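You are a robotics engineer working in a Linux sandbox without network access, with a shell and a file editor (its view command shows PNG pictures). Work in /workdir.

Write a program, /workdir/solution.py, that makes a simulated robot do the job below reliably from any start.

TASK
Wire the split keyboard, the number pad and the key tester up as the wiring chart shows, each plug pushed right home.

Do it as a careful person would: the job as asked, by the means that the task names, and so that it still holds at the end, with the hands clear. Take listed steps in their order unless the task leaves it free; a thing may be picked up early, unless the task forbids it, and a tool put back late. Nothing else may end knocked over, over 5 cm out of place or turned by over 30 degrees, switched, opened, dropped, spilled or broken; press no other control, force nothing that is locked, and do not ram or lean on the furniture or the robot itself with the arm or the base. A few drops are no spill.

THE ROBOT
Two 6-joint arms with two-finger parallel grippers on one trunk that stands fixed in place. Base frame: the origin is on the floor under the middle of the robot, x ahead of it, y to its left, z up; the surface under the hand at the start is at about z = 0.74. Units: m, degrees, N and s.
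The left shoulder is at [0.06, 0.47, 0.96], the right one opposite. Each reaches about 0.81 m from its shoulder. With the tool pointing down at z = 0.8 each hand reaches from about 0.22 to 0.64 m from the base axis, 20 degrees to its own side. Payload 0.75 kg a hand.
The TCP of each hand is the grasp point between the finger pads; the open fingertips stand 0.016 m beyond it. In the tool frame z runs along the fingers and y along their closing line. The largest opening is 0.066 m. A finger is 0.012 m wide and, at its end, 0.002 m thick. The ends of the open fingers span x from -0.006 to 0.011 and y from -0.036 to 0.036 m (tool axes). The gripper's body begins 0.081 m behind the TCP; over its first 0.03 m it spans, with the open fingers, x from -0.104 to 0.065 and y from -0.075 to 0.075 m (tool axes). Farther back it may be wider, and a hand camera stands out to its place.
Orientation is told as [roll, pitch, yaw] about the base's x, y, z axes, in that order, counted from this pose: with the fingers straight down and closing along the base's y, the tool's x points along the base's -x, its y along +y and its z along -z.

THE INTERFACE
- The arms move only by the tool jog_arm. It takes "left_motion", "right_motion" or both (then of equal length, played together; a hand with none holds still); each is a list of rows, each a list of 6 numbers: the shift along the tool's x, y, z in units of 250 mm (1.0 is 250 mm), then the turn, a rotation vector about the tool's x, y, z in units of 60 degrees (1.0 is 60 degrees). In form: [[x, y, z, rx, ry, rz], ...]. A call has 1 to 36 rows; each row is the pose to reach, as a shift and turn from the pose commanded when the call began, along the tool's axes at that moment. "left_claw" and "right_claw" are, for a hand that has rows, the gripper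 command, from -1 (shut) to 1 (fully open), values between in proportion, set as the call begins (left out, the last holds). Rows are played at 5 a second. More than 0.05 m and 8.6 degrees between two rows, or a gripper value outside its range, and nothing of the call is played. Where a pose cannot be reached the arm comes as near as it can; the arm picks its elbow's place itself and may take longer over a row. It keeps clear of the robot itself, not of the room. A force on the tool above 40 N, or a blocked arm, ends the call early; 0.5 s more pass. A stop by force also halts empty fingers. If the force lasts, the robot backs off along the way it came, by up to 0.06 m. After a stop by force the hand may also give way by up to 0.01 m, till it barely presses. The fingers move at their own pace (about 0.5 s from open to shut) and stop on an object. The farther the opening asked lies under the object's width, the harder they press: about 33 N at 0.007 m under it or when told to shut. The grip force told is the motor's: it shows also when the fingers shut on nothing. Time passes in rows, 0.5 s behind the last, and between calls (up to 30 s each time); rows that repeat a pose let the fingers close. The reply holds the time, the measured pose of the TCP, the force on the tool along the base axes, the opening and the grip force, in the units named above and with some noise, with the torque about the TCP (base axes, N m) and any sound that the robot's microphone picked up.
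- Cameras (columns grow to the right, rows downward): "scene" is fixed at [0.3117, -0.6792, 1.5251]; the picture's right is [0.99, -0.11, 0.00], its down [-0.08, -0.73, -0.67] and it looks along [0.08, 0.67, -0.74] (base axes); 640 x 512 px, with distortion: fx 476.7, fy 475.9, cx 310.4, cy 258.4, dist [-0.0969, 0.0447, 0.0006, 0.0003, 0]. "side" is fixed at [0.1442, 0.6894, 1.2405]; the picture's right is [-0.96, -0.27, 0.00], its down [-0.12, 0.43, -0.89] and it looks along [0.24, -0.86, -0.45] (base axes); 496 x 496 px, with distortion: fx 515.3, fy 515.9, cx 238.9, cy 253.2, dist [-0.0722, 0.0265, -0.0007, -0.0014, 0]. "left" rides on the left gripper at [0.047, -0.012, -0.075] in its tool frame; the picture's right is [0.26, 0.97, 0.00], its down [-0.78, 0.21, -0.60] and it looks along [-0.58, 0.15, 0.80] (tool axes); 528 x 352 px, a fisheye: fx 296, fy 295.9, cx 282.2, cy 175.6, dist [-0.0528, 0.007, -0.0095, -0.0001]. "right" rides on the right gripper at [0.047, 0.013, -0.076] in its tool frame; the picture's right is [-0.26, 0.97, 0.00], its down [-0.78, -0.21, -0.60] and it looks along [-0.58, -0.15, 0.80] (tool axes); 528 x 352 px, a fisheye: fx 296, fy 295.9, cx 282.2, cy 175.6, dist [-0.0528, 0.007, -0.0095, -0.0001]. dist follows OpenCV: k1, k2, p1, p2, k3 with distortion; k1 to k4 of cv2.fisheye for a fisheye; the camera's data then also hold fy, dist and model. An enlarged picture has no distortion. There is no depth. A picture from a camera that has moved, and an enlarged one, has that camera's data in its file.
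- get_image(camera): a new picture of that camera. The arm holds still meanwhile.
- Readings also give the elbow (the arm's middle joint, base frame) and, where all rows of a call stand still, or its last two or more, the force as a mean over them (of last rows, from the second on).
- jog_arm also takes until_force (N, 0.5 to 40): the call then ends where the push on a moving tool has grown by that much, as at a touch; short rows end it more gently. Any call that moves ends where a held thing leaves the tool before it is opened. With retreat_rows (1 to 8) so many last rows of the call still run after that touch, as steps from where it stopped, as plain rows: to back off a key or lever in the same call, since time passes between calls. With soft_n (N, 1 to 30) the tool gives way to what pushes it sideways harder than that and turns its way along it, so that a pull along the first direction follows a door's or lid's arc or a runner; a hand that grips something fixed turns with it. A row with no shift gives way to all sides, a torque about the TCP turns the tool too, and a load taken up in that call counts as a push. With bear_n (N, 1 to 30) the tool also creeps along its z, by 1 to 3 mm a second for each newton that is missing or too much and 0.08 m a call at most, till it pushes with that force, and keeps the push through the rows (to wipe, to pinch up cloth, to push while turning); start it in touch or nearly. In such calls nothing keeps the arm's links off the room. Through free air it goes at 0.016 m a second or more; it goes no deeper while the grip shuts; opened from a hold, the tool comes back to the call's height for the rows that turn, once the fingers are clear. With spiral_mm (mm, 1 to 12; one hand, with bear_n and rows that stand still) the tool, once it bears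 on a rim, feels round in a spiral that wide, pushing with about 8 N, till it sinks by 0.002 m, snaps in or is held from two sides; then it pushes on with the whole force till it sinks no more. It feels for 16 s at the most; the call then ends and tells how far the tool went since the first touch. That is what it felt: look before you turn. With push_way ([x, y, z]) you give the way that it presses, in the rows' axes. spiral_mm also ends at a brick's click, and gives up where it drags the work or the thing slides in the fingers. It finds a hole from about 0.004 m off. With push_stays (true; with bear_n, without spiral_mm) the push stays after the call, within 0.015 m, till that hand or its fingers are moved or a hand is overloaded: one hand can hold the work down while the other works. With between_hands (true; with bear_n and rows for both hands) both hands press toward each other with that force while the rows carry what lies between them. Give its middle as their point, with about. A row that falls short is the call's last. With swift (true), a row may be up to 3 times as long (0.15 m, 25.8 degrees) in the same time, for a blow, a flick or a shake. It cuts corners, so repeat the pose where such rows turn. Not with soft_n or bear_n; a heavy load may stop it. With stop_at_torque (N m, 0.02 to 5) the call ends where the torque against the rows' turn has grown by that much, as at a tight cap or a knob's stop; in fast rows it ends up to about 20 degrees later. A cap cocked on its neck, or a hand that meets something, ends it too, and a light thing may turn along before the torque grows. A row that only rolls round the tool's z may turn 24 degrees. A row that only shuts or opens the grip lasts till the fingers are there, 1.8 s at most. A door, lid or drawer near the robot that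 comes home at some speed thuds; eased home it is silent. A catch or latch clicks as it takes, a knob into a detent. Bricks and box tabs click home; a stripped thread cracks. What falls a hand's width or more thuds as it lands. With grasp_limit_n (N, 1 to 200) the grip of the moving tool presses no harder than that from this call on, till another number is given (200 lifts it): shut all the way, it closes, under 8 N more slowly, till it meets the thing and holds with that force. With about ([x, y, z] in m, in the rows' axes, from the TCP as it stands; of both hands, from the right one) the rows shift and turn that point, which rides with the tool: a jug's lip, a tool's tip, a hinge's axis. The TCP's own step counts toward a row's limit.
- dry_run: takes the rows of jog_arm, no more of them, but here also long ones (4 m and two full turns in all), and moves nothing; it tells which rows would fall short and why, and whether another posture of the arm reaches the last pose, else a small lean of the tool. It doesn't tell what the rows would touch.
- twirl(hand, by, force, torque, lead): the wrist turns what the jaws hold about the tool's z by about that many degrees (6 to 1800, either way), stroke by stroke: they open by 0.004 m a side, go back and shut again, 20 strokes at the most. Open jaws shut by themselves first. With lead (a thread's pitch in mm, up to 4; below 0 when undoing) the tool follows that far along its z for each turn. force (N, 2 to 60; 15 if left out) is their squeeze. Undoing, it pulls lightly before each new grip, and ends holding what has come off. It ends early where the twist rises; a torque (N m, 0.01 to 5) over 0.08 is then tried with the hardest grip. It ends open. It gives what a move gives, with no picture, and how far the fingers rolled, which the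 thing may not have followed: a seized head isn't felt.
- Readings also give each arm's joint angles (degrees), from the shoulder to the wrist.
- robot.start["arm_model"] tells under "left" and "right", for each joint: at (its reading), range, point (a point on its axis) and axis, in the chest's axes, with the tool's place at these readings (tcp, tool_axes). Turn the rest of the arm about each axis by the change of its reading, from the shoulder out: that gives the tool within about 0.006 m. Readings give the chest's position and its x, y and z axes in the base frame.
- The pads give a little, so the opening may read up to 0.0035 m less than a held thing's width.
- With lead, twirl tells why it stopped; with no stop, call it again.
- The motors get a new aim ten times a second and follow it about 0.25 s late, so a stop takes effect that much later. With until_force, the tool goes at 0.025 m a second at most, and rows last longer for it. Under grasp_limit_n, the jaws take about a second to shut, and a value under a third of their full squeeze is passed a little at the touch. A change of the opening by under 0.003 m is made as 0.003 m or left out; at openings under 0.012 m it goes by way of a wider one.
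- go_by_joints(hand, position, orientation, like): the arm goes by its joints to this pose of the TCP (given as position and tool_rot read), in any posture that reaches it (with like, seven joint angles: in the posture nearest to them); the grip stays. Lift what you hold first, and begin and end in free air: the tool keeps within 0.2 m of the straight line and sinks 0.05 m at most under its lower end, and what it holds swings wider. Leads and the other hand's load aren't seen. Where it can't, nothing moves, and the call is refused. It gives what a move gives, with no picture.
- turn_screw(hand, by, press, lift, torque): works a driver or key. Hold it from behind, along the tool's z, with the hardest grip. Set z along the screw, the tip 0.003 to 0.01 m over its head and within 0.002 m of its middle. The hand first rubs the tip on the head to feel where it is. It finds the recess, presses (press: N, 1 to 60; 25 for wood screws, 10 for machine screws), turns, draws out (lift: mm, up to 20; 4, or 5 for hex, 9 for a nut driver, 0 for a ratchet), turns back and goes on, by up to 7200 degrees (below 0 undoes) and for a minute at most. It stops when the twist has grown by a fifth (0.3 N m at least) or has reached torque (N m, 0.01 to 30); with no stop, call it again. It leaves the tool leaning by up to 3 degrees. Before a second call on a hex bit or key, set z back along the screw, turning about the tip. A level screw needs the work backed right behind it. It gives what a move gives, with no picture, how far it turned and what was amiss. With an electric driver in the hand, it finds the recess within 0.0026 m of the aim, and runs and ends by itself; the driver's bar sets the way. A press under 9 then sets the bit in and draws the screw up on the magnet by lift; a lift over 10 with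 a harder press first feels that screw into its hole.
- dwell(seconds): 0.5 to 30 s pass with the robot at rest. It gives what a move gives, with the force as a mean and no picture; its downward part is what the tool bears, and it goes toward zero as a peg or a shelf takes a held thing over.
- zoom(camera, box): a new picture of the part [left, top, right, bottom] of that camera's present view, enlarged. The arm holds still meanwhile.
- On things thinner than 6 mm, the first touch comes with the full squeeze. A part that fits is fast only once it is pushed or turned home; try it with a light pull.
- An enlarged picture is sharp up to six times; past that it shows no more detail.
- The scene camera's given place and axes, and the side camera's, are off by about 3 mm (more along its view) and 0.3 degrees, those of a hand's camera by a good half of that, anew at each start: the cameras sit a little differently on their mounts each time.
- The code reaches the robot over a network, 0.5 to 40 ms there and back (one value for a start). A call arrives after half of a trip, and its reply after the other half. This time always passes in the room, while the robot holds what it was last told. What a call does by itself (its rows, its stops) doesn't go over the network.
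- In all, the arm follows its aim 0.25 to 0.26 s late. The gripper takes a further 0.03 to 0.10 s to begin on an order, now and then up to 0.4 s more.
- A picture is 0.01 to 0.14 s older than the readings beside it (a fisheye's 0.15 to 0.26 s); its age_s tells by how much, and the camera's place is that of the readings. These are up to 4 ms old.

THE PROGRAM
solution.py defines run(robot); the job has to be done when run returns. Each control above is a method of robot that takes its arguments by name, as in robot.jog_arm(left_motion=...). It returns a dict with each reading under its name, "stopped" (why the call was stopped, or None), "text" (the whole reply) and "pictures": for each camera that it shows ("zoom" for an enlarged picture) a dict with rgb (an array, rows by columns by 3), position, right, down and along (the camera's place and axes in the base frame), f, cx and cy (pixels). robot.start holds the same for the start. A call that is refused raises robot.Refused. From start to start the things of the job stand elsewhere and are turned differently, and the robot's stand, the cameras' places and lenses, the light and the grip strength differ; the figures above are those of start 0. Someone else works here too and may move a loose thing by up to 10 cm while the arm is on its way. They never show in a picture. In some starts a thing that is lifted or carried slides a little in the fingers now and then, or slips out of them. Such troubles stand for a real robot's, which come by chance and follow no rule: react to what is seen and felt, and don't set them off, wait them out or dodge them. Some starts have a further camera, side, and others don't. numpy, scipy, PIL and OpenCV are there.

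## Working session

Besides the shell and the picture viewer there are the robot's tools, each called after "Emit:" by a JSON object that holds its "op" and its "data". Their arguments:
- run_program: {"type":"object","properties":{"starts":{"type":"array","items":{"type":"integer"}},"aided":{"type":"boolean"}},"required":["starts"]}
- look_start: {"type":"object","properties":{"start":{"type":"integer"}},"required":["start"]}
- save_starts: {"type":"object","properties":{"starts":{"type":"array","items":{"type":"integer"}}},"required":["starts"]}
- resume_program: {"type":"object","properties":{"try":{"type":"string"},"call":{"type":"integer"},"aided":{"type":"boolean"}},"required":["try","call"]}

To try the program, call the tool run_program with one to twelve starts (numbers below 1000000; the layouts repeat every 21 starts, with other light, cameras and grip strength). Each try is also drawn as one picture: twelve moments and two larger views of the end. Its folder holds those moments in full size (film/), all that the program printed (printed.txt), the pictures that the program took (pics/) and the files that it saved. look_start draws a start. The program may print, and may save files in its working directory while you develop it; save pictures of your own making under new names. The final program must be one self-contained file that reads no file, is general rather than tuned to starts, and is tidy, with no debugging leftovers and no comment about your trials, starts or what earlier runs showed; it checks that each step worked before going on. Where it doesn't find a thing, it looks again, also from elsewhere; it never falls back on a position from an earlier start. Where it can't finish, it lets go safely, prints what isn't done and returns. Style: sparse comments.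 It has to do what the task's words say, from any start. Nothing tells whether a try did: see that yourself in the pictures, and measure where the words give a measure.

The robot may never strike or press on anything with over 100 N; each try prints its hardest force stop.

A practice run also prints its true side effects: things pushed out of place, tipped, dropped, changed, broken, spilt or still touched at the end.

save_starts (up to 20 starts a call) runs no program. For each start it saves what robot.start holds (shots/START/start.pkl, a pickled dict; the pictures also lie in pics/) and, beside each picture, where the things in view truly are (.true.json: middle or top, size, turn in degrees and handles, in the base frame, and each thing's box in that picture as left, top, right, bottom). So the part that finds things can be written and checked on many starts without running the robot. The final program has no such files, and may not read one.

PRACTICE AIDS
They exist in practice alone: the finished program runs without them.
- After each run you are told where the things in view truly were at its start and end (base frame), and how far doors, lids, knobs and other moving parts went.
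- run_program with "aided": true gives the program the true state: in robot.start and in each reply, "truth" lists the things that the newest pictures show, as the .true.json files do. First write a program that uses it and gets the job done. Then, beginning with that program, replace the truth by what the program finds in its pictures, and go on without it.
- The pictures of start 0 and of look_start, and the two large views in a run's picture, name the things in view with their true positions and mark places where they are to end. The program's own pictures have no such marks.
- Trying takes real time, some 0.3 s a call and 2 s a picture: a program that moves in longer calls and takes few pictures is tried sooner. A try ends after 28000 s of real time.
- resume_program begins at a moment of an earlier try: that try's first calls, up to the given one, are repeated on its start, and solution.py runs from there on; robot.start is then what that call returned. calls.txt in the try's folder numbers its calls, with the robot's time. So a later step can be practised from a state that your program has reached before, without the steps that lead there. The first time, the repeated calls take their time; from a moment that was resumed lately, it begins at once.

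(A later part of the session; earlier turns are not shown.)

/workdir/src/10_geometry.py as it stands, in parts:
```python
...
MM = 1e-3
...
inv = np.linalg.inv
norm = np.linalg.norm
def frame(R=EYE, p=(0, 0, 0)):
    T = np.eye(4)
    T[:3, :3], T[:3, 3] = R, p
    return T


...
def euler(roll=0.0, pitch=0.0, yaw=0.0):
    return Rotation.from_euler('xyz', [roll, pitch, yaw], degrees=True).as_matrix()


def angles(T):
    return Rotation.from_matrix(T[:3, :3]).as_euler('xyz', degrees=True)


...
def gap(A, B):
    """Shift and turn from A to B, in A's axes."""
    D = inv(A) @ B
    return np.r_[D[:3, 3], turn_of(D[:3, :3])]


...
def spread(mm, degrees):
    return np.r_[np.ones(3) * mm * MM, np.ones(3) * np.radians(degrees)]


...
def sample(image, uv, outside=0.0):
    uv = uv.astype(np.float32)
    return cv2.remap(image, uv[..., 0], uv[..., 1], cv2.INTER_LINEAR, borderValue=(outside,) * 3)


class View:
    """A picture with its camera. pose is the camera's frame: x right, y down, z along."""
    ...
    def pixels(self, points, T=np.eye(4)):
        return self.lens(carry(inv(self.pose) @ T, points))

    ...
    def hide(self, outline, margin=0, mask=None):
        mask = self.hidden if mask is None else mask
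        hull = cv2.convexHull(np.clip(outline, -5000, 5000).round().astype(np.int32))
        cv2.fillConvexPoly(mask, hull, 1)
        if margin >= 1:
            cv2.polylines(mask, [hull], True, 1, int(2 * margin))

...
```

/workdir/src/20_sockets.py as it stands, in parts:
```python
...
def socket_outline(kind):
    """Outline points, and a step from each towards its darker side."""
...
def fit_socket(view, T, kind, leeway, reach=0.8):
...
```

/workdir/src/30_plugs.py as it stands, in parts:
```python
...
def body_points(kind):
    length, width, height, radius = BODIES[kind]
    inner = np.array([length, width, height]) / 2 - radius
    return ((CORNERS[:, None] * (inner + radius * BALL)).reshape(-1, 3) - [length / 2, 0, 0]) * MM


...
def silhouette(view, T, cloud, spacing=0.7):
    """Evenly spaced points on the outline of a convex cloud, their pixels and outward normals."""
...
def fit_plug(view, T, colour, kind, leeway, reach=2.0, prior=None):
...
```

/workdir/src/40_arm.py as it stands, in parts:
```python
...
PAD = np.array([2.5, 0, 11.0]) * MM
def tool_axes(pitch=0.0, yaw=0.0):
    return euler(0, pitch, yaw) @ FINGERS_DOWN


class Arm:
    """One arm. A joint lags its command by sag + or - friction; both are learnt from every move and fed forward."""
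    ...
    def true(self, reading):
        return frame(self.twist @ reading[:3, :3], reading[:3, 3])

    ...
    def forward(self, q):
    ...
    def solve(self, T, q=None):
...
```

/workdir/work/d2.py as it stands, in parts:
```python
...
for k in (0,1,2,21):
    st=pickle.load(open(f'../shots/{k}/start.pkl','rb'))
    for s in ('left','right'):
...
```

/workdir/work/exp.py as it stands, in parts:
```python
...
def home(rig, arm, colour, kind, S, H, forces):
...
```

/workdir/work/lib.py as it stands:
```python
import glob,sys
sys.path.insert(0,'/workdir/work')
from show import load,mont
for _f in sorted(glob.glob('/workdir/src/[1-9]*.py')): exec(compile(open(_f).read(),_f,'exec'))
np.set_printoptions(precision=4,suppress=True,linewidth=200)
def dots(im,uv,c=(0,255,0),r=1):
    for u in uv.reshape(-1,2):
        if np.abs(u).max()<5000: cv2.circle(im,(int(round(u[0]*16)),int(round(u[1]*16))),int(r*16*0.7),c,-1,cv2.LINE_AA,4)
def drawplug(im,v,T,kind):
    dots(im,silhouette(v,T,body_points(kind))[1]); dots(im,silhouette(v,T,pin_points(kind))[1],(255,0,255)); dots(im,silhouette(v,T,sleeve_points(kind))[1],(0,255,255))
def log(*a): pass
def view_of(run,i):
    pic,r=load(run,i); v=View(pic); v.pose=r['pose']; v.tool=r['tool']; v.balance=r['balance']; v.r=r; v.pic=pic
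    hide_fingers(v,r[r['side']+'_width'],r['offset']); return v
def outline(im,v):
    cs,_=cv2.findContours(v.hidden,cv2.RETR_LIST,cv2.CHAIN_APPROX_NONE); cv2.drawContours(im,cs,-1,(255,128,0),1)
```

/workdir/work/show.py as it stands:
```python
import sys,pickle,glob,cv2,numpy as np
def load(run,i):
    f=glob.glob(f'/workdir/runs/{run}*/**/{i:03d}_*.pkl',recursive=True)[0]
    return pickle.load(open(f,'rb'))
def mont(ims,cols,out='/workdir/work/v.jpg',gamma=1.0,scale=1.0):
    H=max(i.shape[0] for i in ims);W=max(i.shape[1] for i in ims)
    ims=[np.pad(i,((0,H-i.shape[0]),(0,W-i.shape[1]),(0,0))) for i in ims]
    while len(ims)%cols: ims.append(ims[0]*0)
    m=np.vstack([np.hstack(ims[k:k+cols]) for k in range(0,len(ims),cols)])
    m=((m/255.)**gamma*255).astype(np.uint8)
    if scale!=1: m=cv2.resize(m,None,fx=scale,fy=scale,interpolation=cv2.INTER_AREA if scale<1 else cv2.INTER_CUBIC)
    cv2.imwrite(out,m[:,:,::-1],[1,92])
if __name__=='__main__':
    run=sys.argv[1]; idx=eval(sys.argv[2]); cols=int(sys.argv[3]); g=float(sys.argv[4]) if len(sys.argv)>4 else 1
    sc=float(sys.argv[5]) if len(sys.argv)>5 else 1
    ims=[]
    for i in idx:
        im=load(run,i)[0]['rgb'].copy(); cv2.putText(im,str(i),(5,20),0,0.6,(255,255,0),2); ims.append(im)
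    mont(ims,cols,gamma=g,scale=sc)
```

```bash
cd /workdir && sed 's/  */ /g' runs/011_start0/log.txt | cut -c1-170 | awk '/^pic/{p=$2;next} /^sight/{sub(/sight H .*\] 0\.[0-9]+ S/,"pic" p " S")} {print}'; grep sight runs/011_start0/log.txt | sed 's/  */ /g' | cut -c1-55 | awk 'NR%4==1'
```

```text
socket [484.3 121.5 769.4] [ 0. 0. -5.2] [-1.1 2.9 -0.1]
square 0 pos [469.7 120.3 783. ] [ -0.2 -25.2 0. ] F [-1.9 1.4 1.1] lead [-0.25, -0.28, -1.27, 0.06, 0.21, -0.5]
square 0 pos [472.2 120.1 782.9] [ -0.1 -25.2 -0.2] F [-1.7 2. 0.8] lead [-0.27, -0.38, -1.08, 0.25, 0.17, -0.31]
square 0 pos [474.6 120.3 782.1] [ 0. -25.1 -0.3] F [-2.4 2. 1. ] lead [-0.25, -0.48, -1.05, 0.16, 0.15, -0.15]
square 0 pos [474.9 119.9 781.7] [ 0. -25. -0.4] F [-3.7 2.5 1. ] lead [-0.42, -0.35, -1.36, 0.16, 0.24, -0.28]
square 4 pos [475. 119.8 782.1] [ 0.1 -24.8 -0.5] F [-6.1 2.2 0.8] lead [-1.45, -0.44, -1.46, -0.63, -0.09, 0.2]
square 8 pos [476.6 120.1 781.9] [ 0.4 -24.9 -0.7] F [-10.2 2.5 0.6] lead [-2.41, -0.76, -1.36, -1.06, -0.56, 0.65]
square 12 pos [486.7 125.4 785. ] [ -0.1 -25.4 0.7] F [-10. 1.8 0.9] lead [-2.41, -0.75, -1.28, -1.03, -0.61, 0.3]
square 12 pos [487.3 122.5 781. ] [ 0.3 -24.8 -0.5] F [-16.8 2.3 0.7] lead [-3.26, -0.59, -2.37, -1.09, -0.12, 0.03]
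square 16 pos [487.6 121.5 781. ] [ 0.3 -24.7 -0.7] F [-19.6 2.4 1. ] lead [-4.36, -0.77, -2.44, -1.74, -0.3, 0.7]
square 20 pos [487.9 120.9 781.3] [ 0.4 -24.8 -0.9] F [-23.7 2.4 0.8] lead [-5.48, -0.89, -2.62, -2.18, -0.6, 1.0]
socket [494.9 76.4 769.7] [ 0. 0. -2.2] [-1. 3.2 -0.1]
 plug yellow usb_a [431.9 190.7 746.9] [ 1.7 2.2 -13.9] 1.79 [1. 0.6]
plug [429.8 190.3 748.1] [ 0.3 2.7 -13.2] 0.3063063063063063
down [-14.4 0. 6.3]
down [-15.3 -1.2 1.8]
grip 14.8 32.8
pic4 S [494.9 76.4 769.7] [ 0. 0. -2.2] 0.00 TIP [-60.6 108.5 15.4] [ -0.3 2.2 -10.1]
TRY (0, 0)
pic5 S [495.8 77.5 769.9] [ 0.1 0. -2. ] 1.00 TIP [-12.1 -1.9 1.3] [ 0.2 -0.1 -0.2]
 glide -7 [-7.7 -1. -0.5] [-1.8 2.1 0.6]
 glide -5 [-4.9 -0.3 -0.4] [-1.7 2.1 0.7]
pic6 S [495.8 77.6 769.9] [ 0.2 -0. -1.8] 1.00 TIP [-4.7 -0.3 -0.5] [ 0.2 -0.5 0.2]
 glide -3 [-3.5 -0.8 0.3] [-2.3 2.4 0.8]
 glide -1.2 [-3.2 -1.4 -0.3] [-5.2 4. 3.2]
pic7 S [497.1 78. 769.1] [ 0.2 -0. -1.8] 1.00 TIP [-4. -1.8 1.7] [-0.1 -3.9 0.5]
 glide 2.5 [-3.1 -1.4 -0.5] [-9.2 6.3 5.2]
pic8 S [497.1 78.1 769.1] [ 0.3 -0. -1.7] 0.98 TIP [-4.2 -1.9 1.7] [-0.3 -3.5 0.6]
 glide -4 [-3.3 -1.4 -0.3] [ 0.6 -1.8 0.4]
TRY (0, 0)
pic9 S [495.7 77.5 769.7] [ 0.3 -0.1 -1.6] 1.00 TIP [-11.6 -0.2 2.1] [ 0. -3.1 -0.1]
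 glide -7 [-7.6 0.1 0.8] [-1.6 2.6 0.6]
 glide -5 [-6.3 -0. -0.2] [-1.8 2.2 0.8]
pic10 S [496. 78.2 769.8] [ 0.4 -0. -1.6] 1.00 TIP [-6.1 -0.6 -0.3] [-0.1 -1.5 0.1]
 glide -3 [-2.7 0. 0.9] [-2.4 2.3 1.3]
 glide -1.2 [-2.2 -0.5 1.1] [-2.8 2.8 1.3]
pic11 S [496.6 78.6 769.7] [ 0.4 -0. -1.7] 1.00 TIP [-2.9 -0.9 1.5] [-0.3 -1.7 0.8]
 glide 2.5 [-1.7 -0.8 0.7] [-8. 6.5 5.8]
pic12 S [497.2 78.8 769.4] [ 0.4 -0. -1.6] 0.97 TIP [-3.1 -1.4 1.6] [-0.5 -2.2 0.9]
 glide -4 [-3.7 0.6 -0.8] [ 1.1 -1.4 -0.5]
TRY (1.2, 0)
pic13 S [495.8 78.2 769.8] [ 0.3 0.1 -1.7] 1.00 TIP [-11.8 0.5 1.2] [-0.1 -0.5 -0.1]
 glide -7 [-7. 0.4 0.5] [-2. 2.1 0.8]
 glide -5 [-4.9 1.3 0.2] [-2.1 2.5 0.4]
pic14 S [496.5 78.6 769.7] [ 0.4 0.1 -1.6] 1.00 TIP [-5.4 0.9 0.2] [-0.2 -0.3 0.3]
 glide -3 [-3.4 0.8 -0.6] [-1.9 2.1 0.5]
 glide -1.2 [-2.5 0.4 -0.4] [-5.6 3.6 2.2]
pic15 S [496.4 78.6 769.8] [ 0.4 0. -1.6] 0.98 TIP [-2.5 0.3 -0.5] [-0.2 -0.2 0.3]
 glide 2.5 [-1.7 -0.8 -0.2] [-8.3 6.1 4.1]
pic16 S [495.7 78.6 770.3] [ 0.4 0.1 -1.6] 0.98 TIP [-0.7 -0.7 0.5] [-0.6 -3. 1. ]
 glide -4 [-1.9 -0.8 0.1] [ 0.2 -0.9 -0.2]
TRY (-1.2, 0)
pic17 S [496.5 78.3 769.7] [ 0.3 0.2 -1.7] 1.00 TIP [-11.3 0.2 1.7] [ 0. -2.7 0.2]
 glide -7 [-8. -0. 0.1] [-2. 2.4 0.8]
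 glide -5 [-4.2 -1.9 1.4] [-2. 2.2 0.7]
pic18 S [496.6 79.3 769.7] [ 0.4 0.2 -1.6] 0.97 TIP [-4.1 -2.7 1.4] [-0.4 -1.5 0.2]
 glide -3 [-3. -2.2 0.9] [-2.1 2.2 0.8]
 glide -1.2 [-2.6 -2.9 -0. ] [-2.8 2.2 0.8]
pic19 S [496.4 79. 770.1] [ 0.4 0.3 -1.5] 1.00 TIP [-2.6 -2.7 -0.4] [-0.5 -1. 0.2]
 glide 2.5 [-2.6 -3.8 -2.9] [-7. 3.7 1.8]
pic20 S [496.3 79.3 770.1] [ 0.4 0.3 -1.6] 1.00 TIP [-2.3 -3.8 -3.3] [-0.3 -0.9 0.4]
 glide -4 [-2.7 -1.8 -2.3] [ 1.8 -2.8 -1.6]
TRY (0, 1.2)
sight H [-13.5 -0.2 17.7] [-0.6 15.4 0.8] 1.00 S [496.5 78.9 769.6] [ 0.3 0.4 -1.7] 1.00 TIP [-12.4 0.6 0.5] [ 0.3 0.2 -0.1]
 glide -7 [-6.6 -0.4 2. ] [-1.9 2.3 0.4]
 glide -5 [-5.1 -0.4 1.9] [-1.9 2.1 0.5]
pic22 S [496.5 79.3 769.6] [ 0.4 0.4 -1.7] 1.00 TIP [-5. -0.8 1.9] [-0.3 -0.3 0. ]
 glide -3 [-2.7 -0.2 1.2] [-2.9 2.5 1.2]
 glide -1.2 [-2. -0.7 1.3] [-3.6 2.9 0.8]
pic23 S [496.7 79.3 769.5] [ 0.4 0.4 -1.6] 1.00 TIP [-2.1 -0.8 1.3] [-0.5 -0.3 0.1]
 glide 2.5 [-1.4 -0.9 1.5] [-7.1 5.2 2.7]
pic24 S [495.5 79.1 770.7] [ 0.4 0.4 -1.6] 1.00 TIP [-0.4 -0.7 0.4] [-0.4 0. 0.6]
 glide -4 [-3.1 -1.2 2.8] [ 2. -2.5 -1.4]
TRY (0, -1.2)
pic25 S [496.6 78.9 769.8] [ 0.4 0.4 -1.7] 1.00 TIP [-12.4 1. -1.8] [0.1 2.2 0. ]
 glide -7 [-7.1 -1.1 -1.9] [-2.2 2.4 0.5]
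 glide -5 [-4.6 -2.6 -0.8] [ 1.2 -1.5 -0.8]
pic26 S [496.3 78.7 769.9] [ 0.3 0.5 -1.7] 1.00 TIP [-4.3 -2.4 -1. ] [-0.4 -0.2 0.6]
 glide -3 [-4.7 0.6 -1.5] [ 2.2 -2.4 -1.3]
 glide -1.2 [-2.3 1.5 -0.9] [-2.5 1.6 0.9]
pic27 S [496.9 79.1 769.4] [ 0.3 0.4 -1.7] 1.00 TIP [-2.9 1. -0.4] [-0.3 -0.2 1. ]
 glide 2.5 [-1.6 0.4 -1.9] [-8.8 6.4 5. ]
pic28 S [496.6 79.1 769.8] [ 0.3 0.4 -1.6] 1.00 TIP [-2.1 0. -0.6] [-0.5 -1.7 1.3]
 glide -4 [-2.9 -0.5 -1.4] [ 1.7 -2.8 -2.3]
TRY (0, 0)
pic29 S [496.6 78.5 769.6] [ 0.3 0.5 -1.7] 1.00 TIP [-12.9 -0.9 1.3] [-0.2 -3.9 0.1]
 glide -7 [-4.7 -2.5 3.2] [ 0.9 -1.2 -1. ]
 glide -5 [-6.6 -0.3 -2.4] [0.3 0.1 0.6]
pic30 S [496.6 79.5 769.6] [ 0.3 0.5 -1.8] 1.00 TIP [-6.6 -1.4 -2.3] [-0.2 -0.3 0.5]
 glide -3 [-2.4 -2.4 2.7] [ 1.1 -1.9 -1.6]
 glide -1.2 [-2.3 0.8 -0.9] [-1.1 1.2 0.6]
pic31 S [496.6 79.7 769.8] [ 0.3 0.5 -1.7] 1.00 TIP [-2.3 0.7 -1.1] [-0.7 -0.9 1. ]
 glide 2.5 [-2.3 0.7 -1.1] [-6.7 4.5 3.5]
pic32 S [496.7 79.6 769.7] [ 0.3 0.5 -1.8] 1.00 TIP [-2.4 0.6 -1.2] [-0.5 -0.8 0.9]
 home 3 [-2.3 1.1 -1. ] [-0. 0.1 -0.2] [-5.2 2.3 1.7]
pic33 S [496.7 80. 769.7] [ 0.3 0.6 -1.7] 1.00 TIP [-2.4 0.6 -1.1] [-0. 0.2 -0.4]
 home 6 [-2. 1.2 -1. ] [-0. 0.2 -0.1] [-8. 1.5 2.8]
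pic34 S [496.9 80.1 769.5] [ 0.4 0.6 -1.7] 0.99 TIP [-2.2 0.6 -0.9] [-0.1 0.1 -0.3]
 home 10 [-1.8 1.2 -0.9] [-0. 0.1 -0.1] [-12.5 2. 5.4]
pic35 S [496.9 80.1 769.6] [ 0.3 0.5 -1.8] 0.99 TIP [-2. 0.5 -0.8] [-0.1 0.1 -0.2]
 home 14 [-1.7 1. -0.7] [-0.1 0.1 0.2] [-14.4 -0.2 4.2]
pic36 S [496.8 80. 769.6] [ 0.3 0.6 -1.8] 1.00 TIP [-1.8 0.5 -0.7] [-0.1 -0. 0. ]
 home 18 [1.6 1.1 0. ] [-0. -0.3 -0.1] [-14.8 -0.3 -1.7]
pic37 S [496.4 80.4 769.6] [ 0.3 0.5 -1.9] 1.00 TIP [1.7 0. 1.1] [ 0.1 -2.2 -0.5]
 [140 jog_arm t=136.1] heard: snap
 home 22 [7.1 1.6 1.4] [-0.4 -0.2 0.2] [-18.6 -0.7 -0.7]
pic38 S [496.6 79.5 769.6] [ 0.3 0.5 -1.8] 0.00 TIP [6.6 1.2 1.4] [-0.3 0.4 -0.6]
 [142 jog_arm t=137.4] stops so far: 1 stopped in row 4 (left hand): the arm was blocked; the commanded pose is now the measured one
 home 26 [6.8 1. 1.4] [-0.1 -0. 0.1] [-26.3 2.7 1.1]
pic39 S [496.6 79.5 769.6] [ 0.3 0.5 -1.8] 0.00 TIP [6.3 0.8 1.4] [-0.2 0.4 -0.4]
 [144 jog_arm t=139.0] stops so far: 2 stopped in row 6 (left hand): the arm was blocked; the commanded pose is now the measured one
 home 30 [7.7 0.9 3.3] [-0. -0.1 0. ] [-24.8 0.1 -3.5]
pic40 S [496.6 79.5 769.6] [ 0.3 0.5 -1.8] 0.00 TIP [6.3 0.9 3.5] [ 0.6 -0.2 0. ]
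 [146 jog_arm t=140.2] stops so far: 2
 [147 jog_arm t=141.7] stops so far: 2
 [148 jog_arm t=143.2] stops so far: 2
sight H [-11.8 -0.3 19.1] [-0.6 23.4 0.8] 0.77 S [494.9
sight H [-12.6 -0.3 18.5] [-0.4 20.2 0.9] 0.90 S [497.1
sight H [-13. -0.2 18.6] [-0.5 18.4 1. ] 0.92 S [497.2 
sight H [-13.5 -0.2 17.7] [-0.5 15.5 1. ] 0.98 S [495.7
sight H [-13.6 -0.2 17.9] [-0.6 15.1 0.8] 0.94 S [496.3
sight H [-13.5 -0.3 17.6] [-0.6 15.5 0.8] 0.98 S [495.5
sight H [-13.4 -0.3 17.5] [-0.9 15.4 0.8] 0.98 S [496.6
sight H [-13.8 -0.4 16.9] [-1. 12.8 0.5] 0.94 S [496.7 
sight H [-13.7 -0.4 16.9] [-0.9 12.9 0.5] 0.96 S [496.8
sight H [-12.4 -0.4 16.4] [-0.3 12.9 0.6] 0.70 S [496.6
```

```bash
cd /workdir && cat > work/crop.py <<'E'
import sys
from show import *
run=sys.argv[1]; idx=eval(sys.argv[2]); cols=int(sys.argv[3]); x0,y0,x1,y1=eval(sys.argv[4]); sc=float(sys.argv[5]); g=float(sys.argv[6])
ims=[]
for i in idx:
    im=cv2.resize(load(run,i)[0]['rgb'][y0:y1,x0:x1],None,fx=sc,fy=sc,interpolation=cv2.INTER_CUBIC); cv2.putText(im,str(i),(5,20),0,0.6,(255,0,0),2); ims.append(im)
mont(ims,cols,gamma=g)
E
python3 work/crop.py 011 "[6,7,12,15,16,20,24,28,32,36,37,38]" 4 "20,320,330,528" 1.25 0.6; cp work/v.jpg work/v2.jpg;  python3 work/show.py 011 "[3,41]" 2 0.7
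```

```text
(no output)
```

View /workdir/work/v2.jpg

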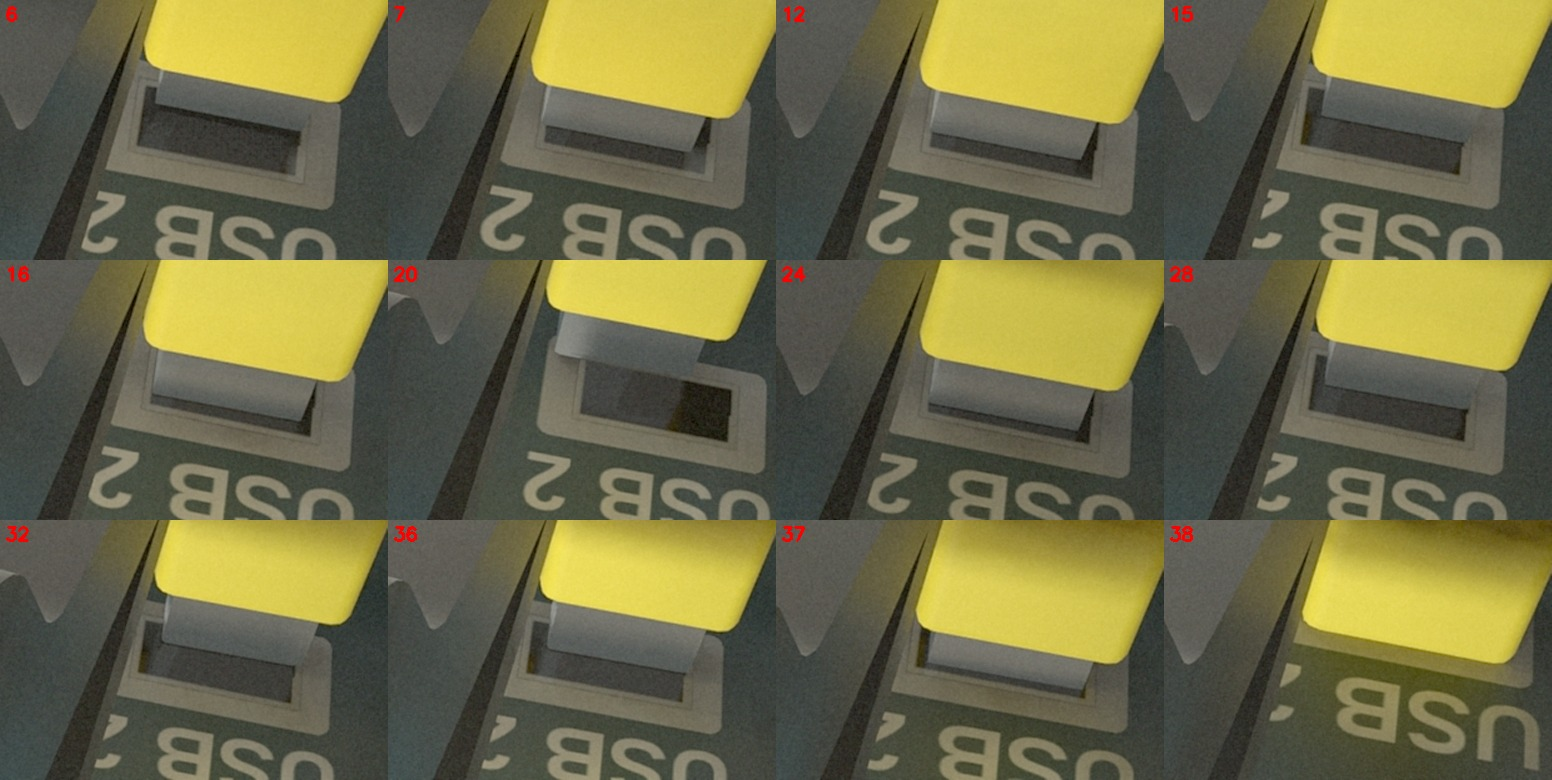

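View /workdir/work/v.jpg

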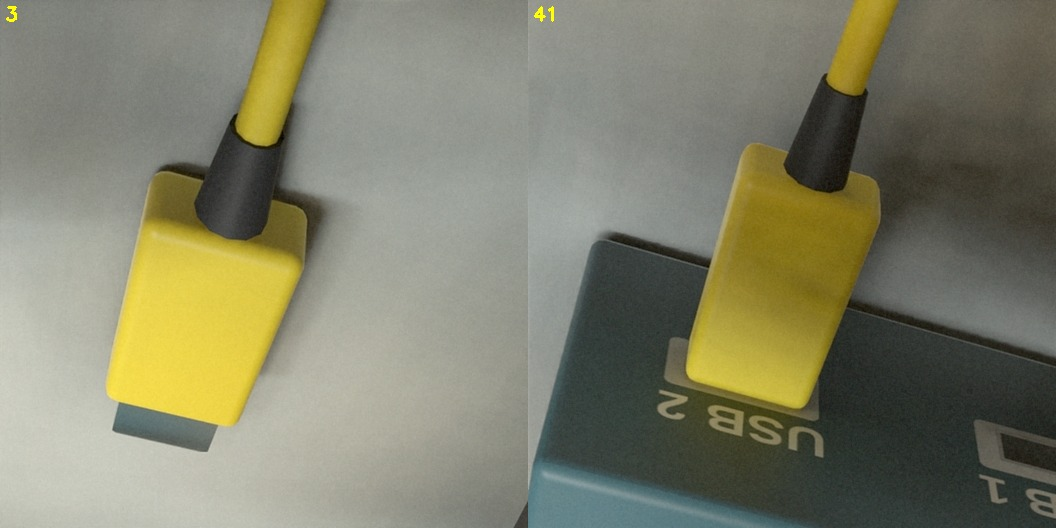

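```bash
cd /workdir
sed -i 's/^PLATE = .*/PLATE = (20.0, 10.8)/; s/^HOLES = .*/HOLES = {'"'barrel': (6.6, 6.6), 'usb_a': (13.2, 5.7), 'usb_c': (9.6, 3.7), 'jack': (4.65, 4.65)"'}/' src/20_sockets.py
cd work; cat > d4.py <<'E'
from lib import *
ims=[]
kind,colour='usb_a','yellow'
v=view_of('011',3)
P0=frame(euler(1.7,2.2,-13.9),np.array([431.9,190.7,746.9])*MM)
for reach in (2,4):
    P,share=fit_plug(v,P0,colour,kind,spread(4,[3,3,5]),reach); print(P[:3,3]*1e3,angles(P),share)
    im=v.rgb.astype(np.uint8).copy(); outline(im,v); drawplug(im,v,P,kind); dots(im,silhouette(v,P0,body_points(kind))[1],(255,0,0)); ims.append(im)
v=view_of('011',41)
P0=frame(euler(0,0,-1.7),np.array([494.6,79.5,771])*MM)
P,share=fit_plug(v,P0,colour,kind,spread(4,[3,3,5]),4); print(P[:3,3]*1e3,angles(P),share)
v.hide(v.pixels(body_points(kind),P),3)
S,sh=fit_socket(v,P,kind,spread(3,[1,1,1]),1.5); print((inv(S)@P)[:3,3]*1e3,angles(inv(S)@P),sh)
im=v.rgb.astype(np.uint8).copy(); drawplug(im,v,P,kind); dots(im,v.pixels(socket_outline(kind)[0],S),(255,0,0)); ims.append(im)
mont(ims,3,gamma=0.7)
E
python3 d4.py
```

```text
[430.1148 190.1069 747.8209] [  0.0198   2.2798 -13.8836] 0.34234234234234234
[430.6659 186.1738 746.5746] [ -0.6964   0.6809 -14.5514] 0.9469026548672567
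[493.6934  81.056  771.7491] [-0.1539  2.7056 -2.1547] 1.0
[ 0.7513  0.419  -0.8888] [-0.1193  0.0827 -0.1067] 0.9508196721311475
```

View /workdir/work/v.jpg

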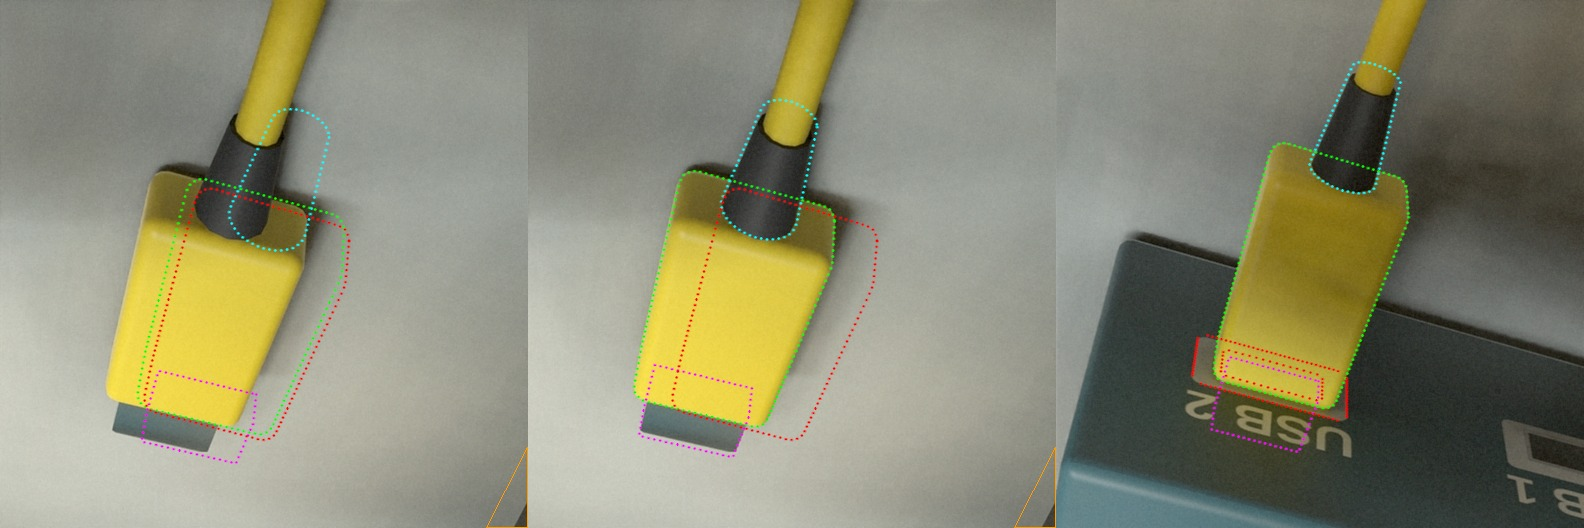

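```bash
cd /workdir && sed -i 's/^PLATE = .*/PLATE = (20.1, 10.85)/; s/^HOLES = .*/HOLES = {'"'barrel': (6.65, 6.65), 'usb_a': (13.25, 5.75), 'usb_c': (9.65, 3.7), 'jack': (4.65, 4.65)"'}/' src/20_sockets.py; cd work; cat > d5.py <<'E'
from lib import *
import pickle
ims=[]
for k in range(21):
    st=pickle.load(open(f'../shots/{k}/start.pkl','rb'))
    v=View(st['pictures']['scene'])
    y,x=np.meshgrid(np.arange(0.5,-0.5,-0.0019),np.arange(0.70,0.18,-0.0019))
    im=sample(v.rgb,v.pixels(np.stack([x,y,np.full_like(x,0.743)],-1))).astype(np.uint8)
    cv2.putText(im,str(k),(5,20),0,0.7,(255,0,0),2); ims.append(im)
mont(ims,3,gamma=0.85)
E
python3 d5.py
```

```text
(no output)
```

View /workdir/work/v.jpg

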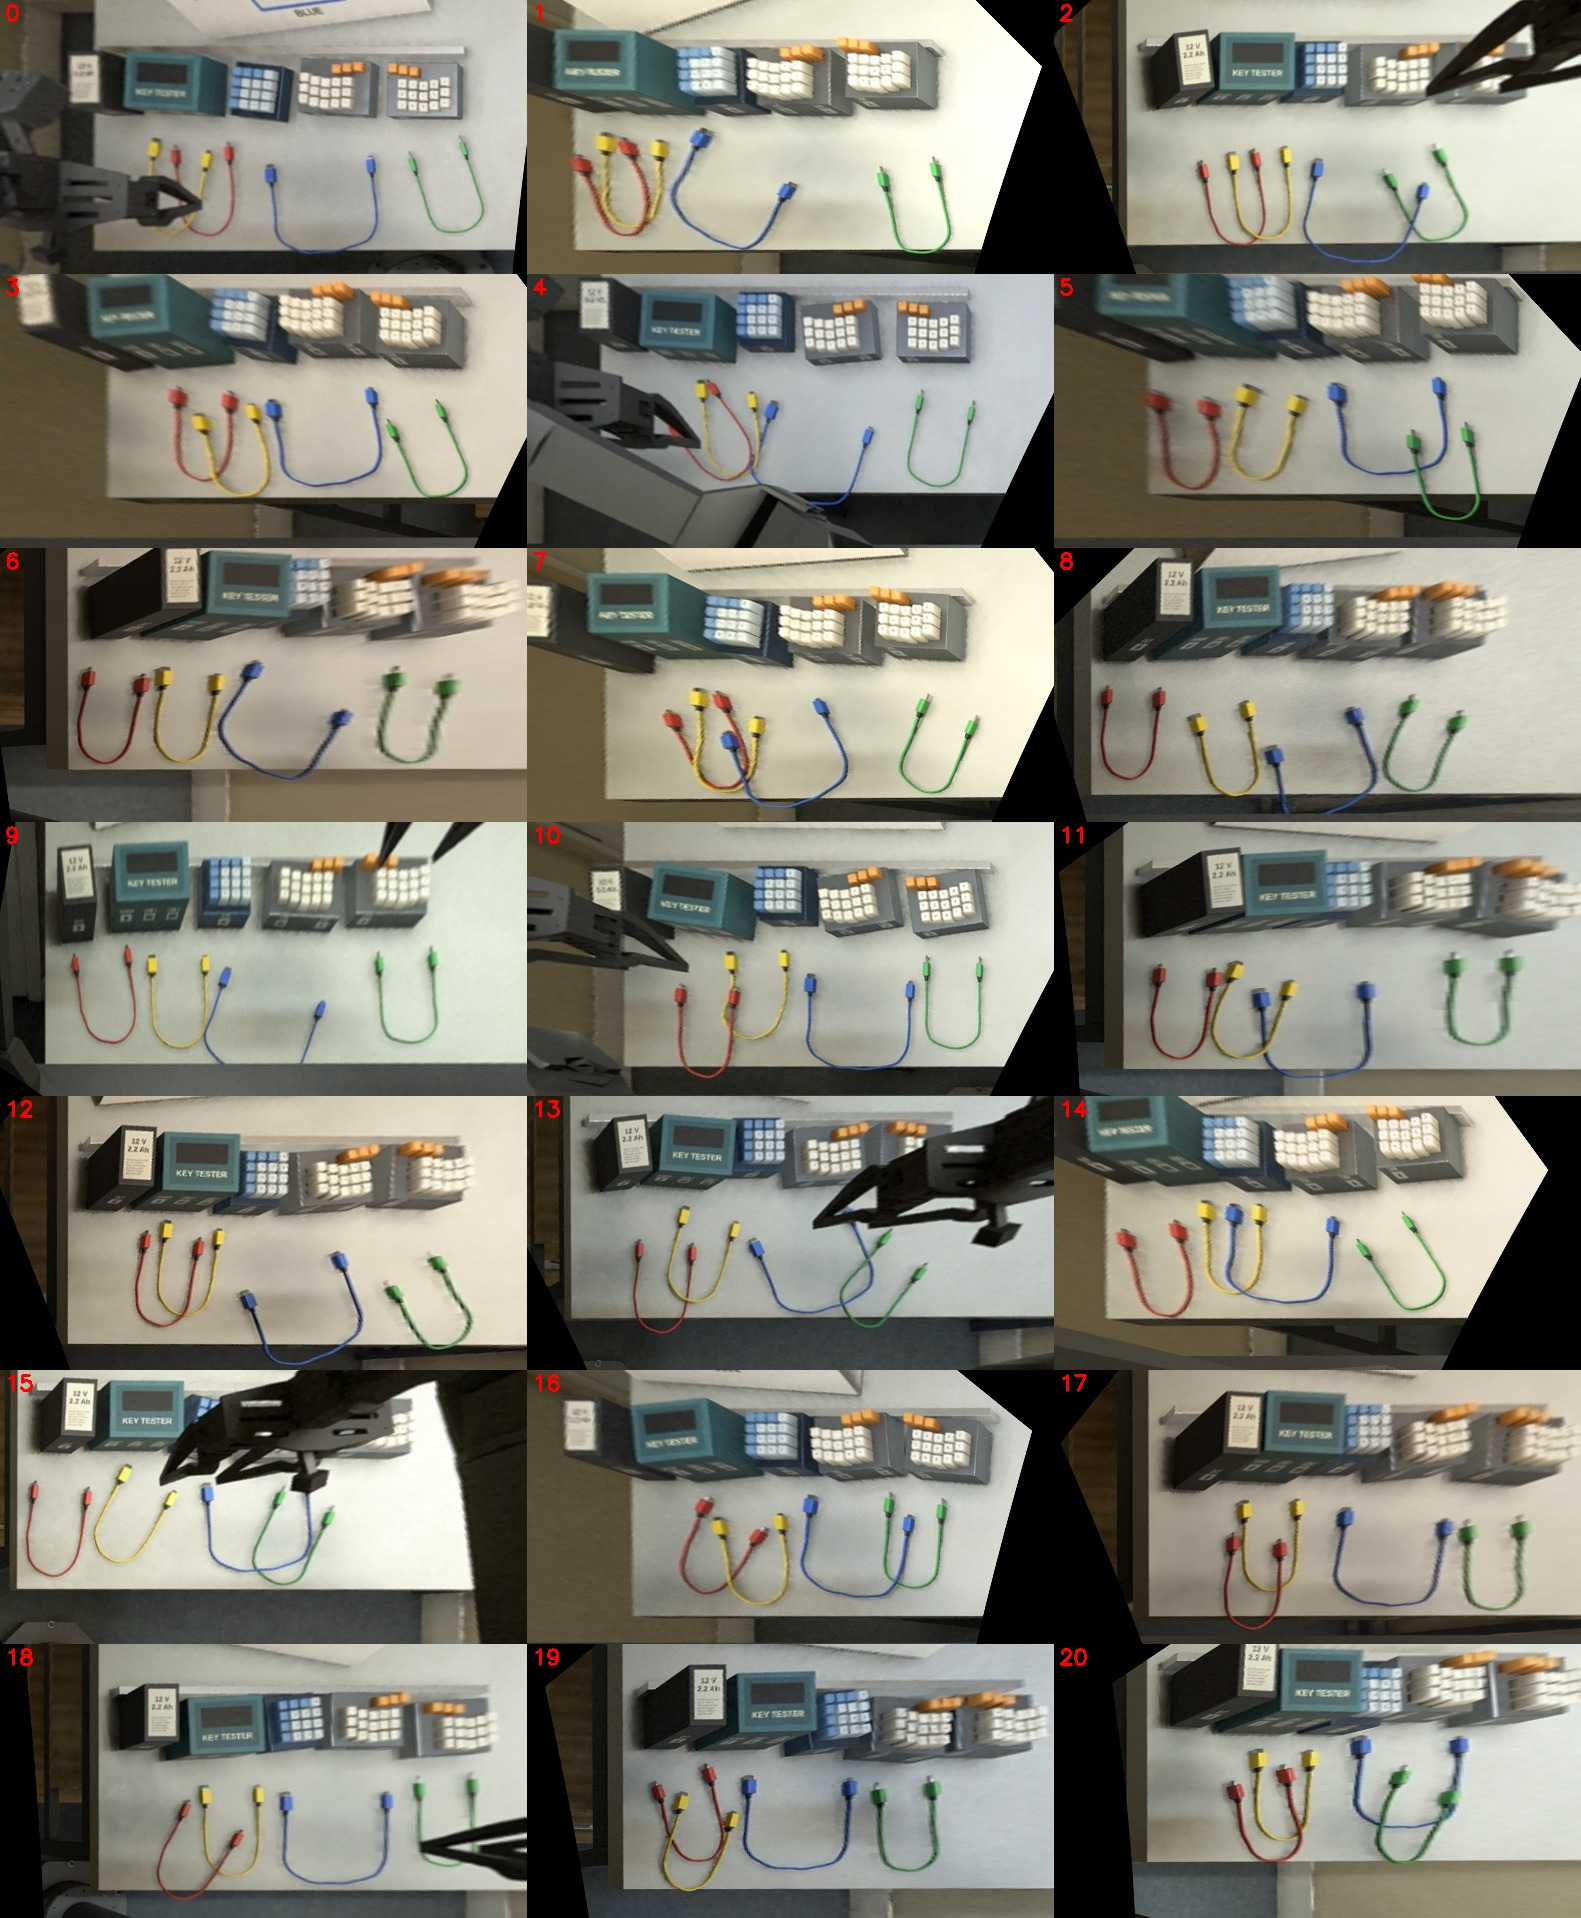

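```bash
cd /workdir/work; cat > d6.py <<'E'
from lib import *
import pickle,json,glob
class R: pass
np.set_printoptions(precision=0)
t=json.load(open(glob.glob('../shots/0/**/*scene*.true.json',recursive=True)[0])); print(str(t)[:400])
for k in (0,):
    st=pickle.load(open(f'../shots/{k}/start.pkl','rb')); rig=R(); rig.reply=st
    a=Arm(rig,'left'); print(np.degrees(a.limits), a.pivots*1e3, a.home[:3,3]*1e3)
    for p,x,y,yaw in [(p,x,y,0) for x,y in ((.55,-.03),(.55,.05),(.55,.2),(.5,.35),(.4,.42),(.33,.3),(.33,0),(.4,-.1)) for p in (0,-10,-20,-30,-40)]:
        T=frame(tool_axes(p,yaw),[x,y,.76]); q=a.solve(T); print(x,y,p,np.degrees(q),norm(gap(a.forward(q)[0],T)[:3])*1e3//1)
E
python3 d6.py
```

```text
{'time_s': 0.0, 'things': [{'name': 'red cable', 'centre': [0.319, 0.101, 0.743], 'corners': [[0.273, 0.13, 0.742], [0.277, 0.067, 0.742], [0.396, 0.055, 0.745], [0.39, 0.155, 0.745]], 'top_z': 0.745, 'box': [247, 217, 307, 253]}, {'name': 'red plug', 'centre': [0.41, 0.156, 0.745], 'size': [0.011, 0.011, 0.045], 'yaw': -87.0, 'tilt': 90, 'foot_top_z': [0.74, 0.751], 'box': [299, 214, 318, 220]}, 
[[-175.  175.]
 [-104.   70.]
 [   2.  178.]
 [-175.  175.]
 [-105.  126.]
 [-175.  175.]] [[  60.  470.  912.]
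 [  60.  470.  960.]
 [ 128.  388. 1247.]
 [ 255.  234. 1236.]
 [ 318.  157. 1231.]
 [ 317.  158. 1126.]] [ 316.  160. 1031.]
0.55 -0.03 0 [46. 81.  7.  0. 92. 46.] 94.0
0.55 -0.03 -10 [48. 80.  9. -7. 84. 48.] 70.0
0.55 -0.03 -20 [ 50.  80.  11. -15.  76.  51.] 48.0
0.55 -0.03 -30 [ 52.  79.  15. -24.  68.  57.] 28.0
0.55 -0.03 -40 [ 54.  78.  22. -36.  60.  66.] 15.0
0.55 0.05 0 [41. 79. 12.  0. 90. 41.] 39.0
0.55 0.05 -10 [43. 78. 14. -7. 81. 43.] 13.0
0.55 0.05 -20 [ 45.  69.  33. -15.  64.  50.] 0.0
0.55 0.05 -30 [ 47.  63.  49. -28.  51.  62.] 0.0
0.55 0.05 -40 [ 49.  61.  58. -46.  43.  79.] 0.0
0.55 0.2 0 [29. 56. 56.  0. 67. 29.] 0.0
0.55 0.2 -10 [31. 50. 69. -6. 52. 34.] 0.0
0.55 0.2 -20 [ 33.  46.  80. -17.  38.  45.] 0.0
0.55 0.2 -30 [ 35.  44.  88. -38.  28.  65.] 0.0
0.55 0.2 -40 [ 37.  44.  94. -71.  24.  99.] 0.0
0.5 0.35 0 [15. 38. 94.  0. 48. 15.] 0.0
0.5 0.35 -10 [ 16.  34. 103.  -5.  34.  20.] 0.0
0.5 0.35 -20 [ 18.  31. 111. -18.  20.  34.] 0.0
0.5 0.35 -30 [ 19.  30. 118. -72.  10.  89.] 0.0
0.5 0.35 -40 [  21.   31.  124. -133.   19.  151.] 0.0
0.4 0.42 0 [  8.  24. 122.   0.  34.   8.] 0.0
0.4 0.42 -10 [  9.  21. 130.  -5.  19.  14.] 0.0
0.4 0.42 -20 [ 10.  20. 137. -42.   5.  52.] 0.0
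0.4 0.42 -30 [  12.   20.  143. -155.   14.  166.] 0.0
0.4 0.42 -40 [  13.   24.  148. -164.   32.  177.] 0.0
0.33 0.3 0 [ 32.  22. 128.   0.  31.  32.] 0.0
0.33 0.3 -10 [ 36.  19. 134. -17.  20.  52.] 0.0
0.33 0.3 -20 [ 40.  18. 140. -63.  14. 101.] 0.0
0.33 0.3 -30 [  45.   20.  144. -106.   22.  148.] 0.0
0.33 0.3 -40 [  50.   24.  147. -121.   35.  168.] 0.0
0.33 0 0 [60. 53. 64.  0. 63. 60.] 0.0
0.33 0 -10 [ 63.  50.  71. -11.  56.  69.] 0.0
0.33 0 -20 [ 67.  48.  76. -24.  50.  81.] 0.0
0.33 0 -30 [ 70.  48.  80. -39.  48.  96.] 0.0
0.33 0 -40 [ 73.  49.  82. -54.  50. 110.] 0.0
0.4 -0.1 0 [59. 79. 10.  0. 91. 59.] 57.0
0.4 -0.1 -10 [62. 79. 12. -8. 85. 62.] 40.0
0.4 -0.1 -20 [ 65.  78.  15. -18.  78.  67.] 26.0
0.4 -0.1 -30 [ 67.  76.  21. -28.  72.  73.] 15.0
0.4 -0.1 -40 [ 70.  83.  12. -39.  73.  77.] 3.0
```

```bash
cd /workdir/work; cat > d7.py <<'E'
from lib import *
import pickle,json,glob
class R: pass
np.set_printoptions(precision=0)
def truth(k):
    th={}
    for kk in (k,k+21):
      for f in glob.glob(f'../shots/{kk}/**/*.true.json',recursive=True):
        for t in json.load(open(f))['things']:
            th[(t['name'],tuple(np.round(t['centre'],2)) if 'plug' in t['name'] else 0)]=t
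      break
    return list(th.values())
if __name__=='__main__':
  print({t['name'] for t in truth(0)})
  for k in range(21):
    st=pickle.load(open(f'../shots/{k}/start.pkl','rb')); rig=R(); rig.reply=st
    arms=[Arm(rig,s) for s in ('left','right')]
    th=truth(k); dev={t['name']:t for t in th if 'plug' not in t['name'] and 'cable' not in t['name']}
    face=max(t['centre'][0] for t in dev.values())-0.05+0.006
    out=[]
    for name,off,z in (('key tester',-.042,.768),('number pad',0,.754),('main keyboard half',.035,.754)):
        if name not in dev: continue
        y=dev[name]['centre'][1]+off
        for a in arms:
            best=None
            for p in range(0,-50,-5):
                Rr=tool_axes(p); T=frame(Rr,np.array([face-.013,y,z])-Rr@PAD); q=a.solve(T)
                if norm(gap(a.forward(q)[0],T)[:3])<1e-4 and np.degrees(q[2])>30: best=p; break
            out.append('%s%s'%(a.side[0],best) if best is not None else '')
        out.append('y=%.3f |'%y)
    pl=sorted([t for t in th if t['name'] in('blue plug','yellow plug')],key=lambda t:(t['name'],-t['size'][0]*t['size'][1]))
    print(k,'face %.3f'%face,*out,*['%s(%.2f,%.2f)'%(t['name'][0],*t['centre'][:2]) for t in pl], np.array(st['chest position'])*1e3)
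E
python3 d7.py
```

```text
{'power pack', 'yellow plug', 'blue cable', 'red cable', 'green cable', 'green plug', 'red plug', 'blue plug', 'number pad', 'key tester', 'main keyboard half', 'yellow cable'}
0 face 0.494 l0  y=0.086 | l-25 r-10 y=-0.015 |  r0 y=-0.122 | b(0.37,-0.02) b(0.39,-0.21) y(0.42,0.20) y(0.40,0.10) [ -0.   0. 960.]
1 face 0.500 l0  y=0.181 | l0  y=0.079 | l-25 r-10 y=-0.021 | b(0.44,0.16) b(0.34,0.00) y(0.43,0.34) y(0.42,0.24) [ -0.   0. 960.]
2 face 0.504 l0  y=0.129 | l-10 r-35 y=0.036 |  r0 y=-0.072 | b(0.37,0.01) b(0.33,-0.19) y(0.39,0.17) y(0.40,0.07) [  0.  -0. 960.]
3 face 0.554 l-10  y=0.090 | l-45 r-30 y=-0.018 |  r-5 y=-0.118 | b(0.45,-0.02) b(0.47,-0.20) y(0.42,0.12) y(0.44,0.02) [ -0.   0. 960.]
4 face 0.554 l0  y=0.125 | l-25  y=0.036 |  r-15 y=-0.068 | b(0.43,0.04) b(0.39,-0.15) y(0.47,0.17) y(0.45,0.07) [ -0.  -0. 960.]
5 face 0.543 l-5  y=0.090 | l-35 r-30 y=-0.002 |  r0 y=-0.110 | b(0.47,-0.05) b(0.48,-0.24) y(0.46,0.12) y(0.45,0.03) [  0.   0. 960.]
6 face 0.554 l0  y=0.125 | l-25  y=0.036 |  r-15 y=-0.064 | b(0.47,0.03) b(0.38,-0.14) y(0.45,0.20) y(0.44,0.10) [  0.  -0. 960.]
7 face 0.504 l0  y=0.133 | l-5 r-40 y=0.041 |  r0 y=-0.070 | b(0.34,0.12) b(0.40,-0.06) y(0.42,0.17) y(0.37,0.07) [ -0.  -0. 960.]
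8 face 0.504 l0  y=0.194 | l0  y=0.086 | l-25 r-15 y=-0.011 | b(0.30,0.07) b(0.38,-0.09) y(0.36,0.22) y(0.39,0.12) [ -0.   0. 960.]
9 face 0.504 l0  y=0.187 | l0  y=0.086 | l-30 r-15 y=-0.023 | b(0.40,0.08) b(0.34,-0.10) y(0.42,0.22) y(0.43,0.12) [  0.  -0. 960.]
10 face 0.504 l0  y=0.081 | l-25 r-15 y=-0.014 |  r0 y=-0.113 | b(0.39,-0.04) b(0.37,-0.23) y(0.43,0.11) y(0.43,0.01) [  0.  -0. 960.]
11 face 0.504 l0  y=0.145 | l-5  y=0.056 |  r0 y=-0.068 | b(0.36,0.12) b(0.38,-0.07) y(0.41,0.17) y(0.38,0.07) [  0.   0. 960.]
12 face 0.491 l0  y=0.140 | l0 r-40 y=0.049 | l-45 r0 y=-0.058 | b(0.31,0.03) b(0.39,-0.14) y(0.45,0.19) y(0.43,0.09) [ -0.  -0. 960.]
13 face 0.542 l0  y=0.175 | l-35 r-25 y=-0.013 | b(0.41,0.07) b(0.47,-0.11) y(0.47,0.20) y(0.45,0.11) [ -0.   0. 960.]
14 face 0.547 l0  y=0.190 | l-5  y=0.096 | l-40 r-30 y=-0.010 | b(0.48,0.16) b(0.45,-0.03) y(0.48,0.21) y(0.48,0.11) [ -0.   0. 960.]
15 face 0.549 l0  y=0.225 | l-25  y=0.030 | b(0.46,0.11) b(0.48,-0.08) y(0.50,0.27) y(0.45,0.18) [  0.  -0. 960.]
16 face 0.504 l0  y=0.084 | l-25 r-15 y=-0.014 |  r0 y=-0.112 | b(0.44,-0.04) b(0.40,-0.22) y(0.40,0.14) y(0.41,0.02) [  0.  -0. 960.]
17 face 0.504 l0  y=0.079 | l-25 r-15 y=-0.014 |  r0 y=-0.111 | b(0.41,-0.05) b(0.40,-0.24) y(0.43,0.14) y(0.43,0.04) [ -0.  -0. 960.]
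18 face 0.504 l0  y=0.087 | l-25 r-15 y=-0.017 |  r0 y=-0.118 | b(0.40,-0.03) b(0.40,-0.22) y(0.41,0.12) y(0.41,0.02) [  0.   0. 960.]
19 face 0.504 l-30 r-10 y=-0.026 |  r0 y=-0.128 | b(0.42,0.09) b(0.42,-0.10) y(0.40,0.21) y(0.36,0.12) [ -0.  -0. 960.]
20 face 0.554 l-10  y=0.078 | l-40 r-30 y=-0.013 |  r-5 y=-0.118 | b(0.50,-0.08) b(0.50,-0.27) y(0.47,0.11) y(0.47,0.01) [ -0.  -0. 960.]
```

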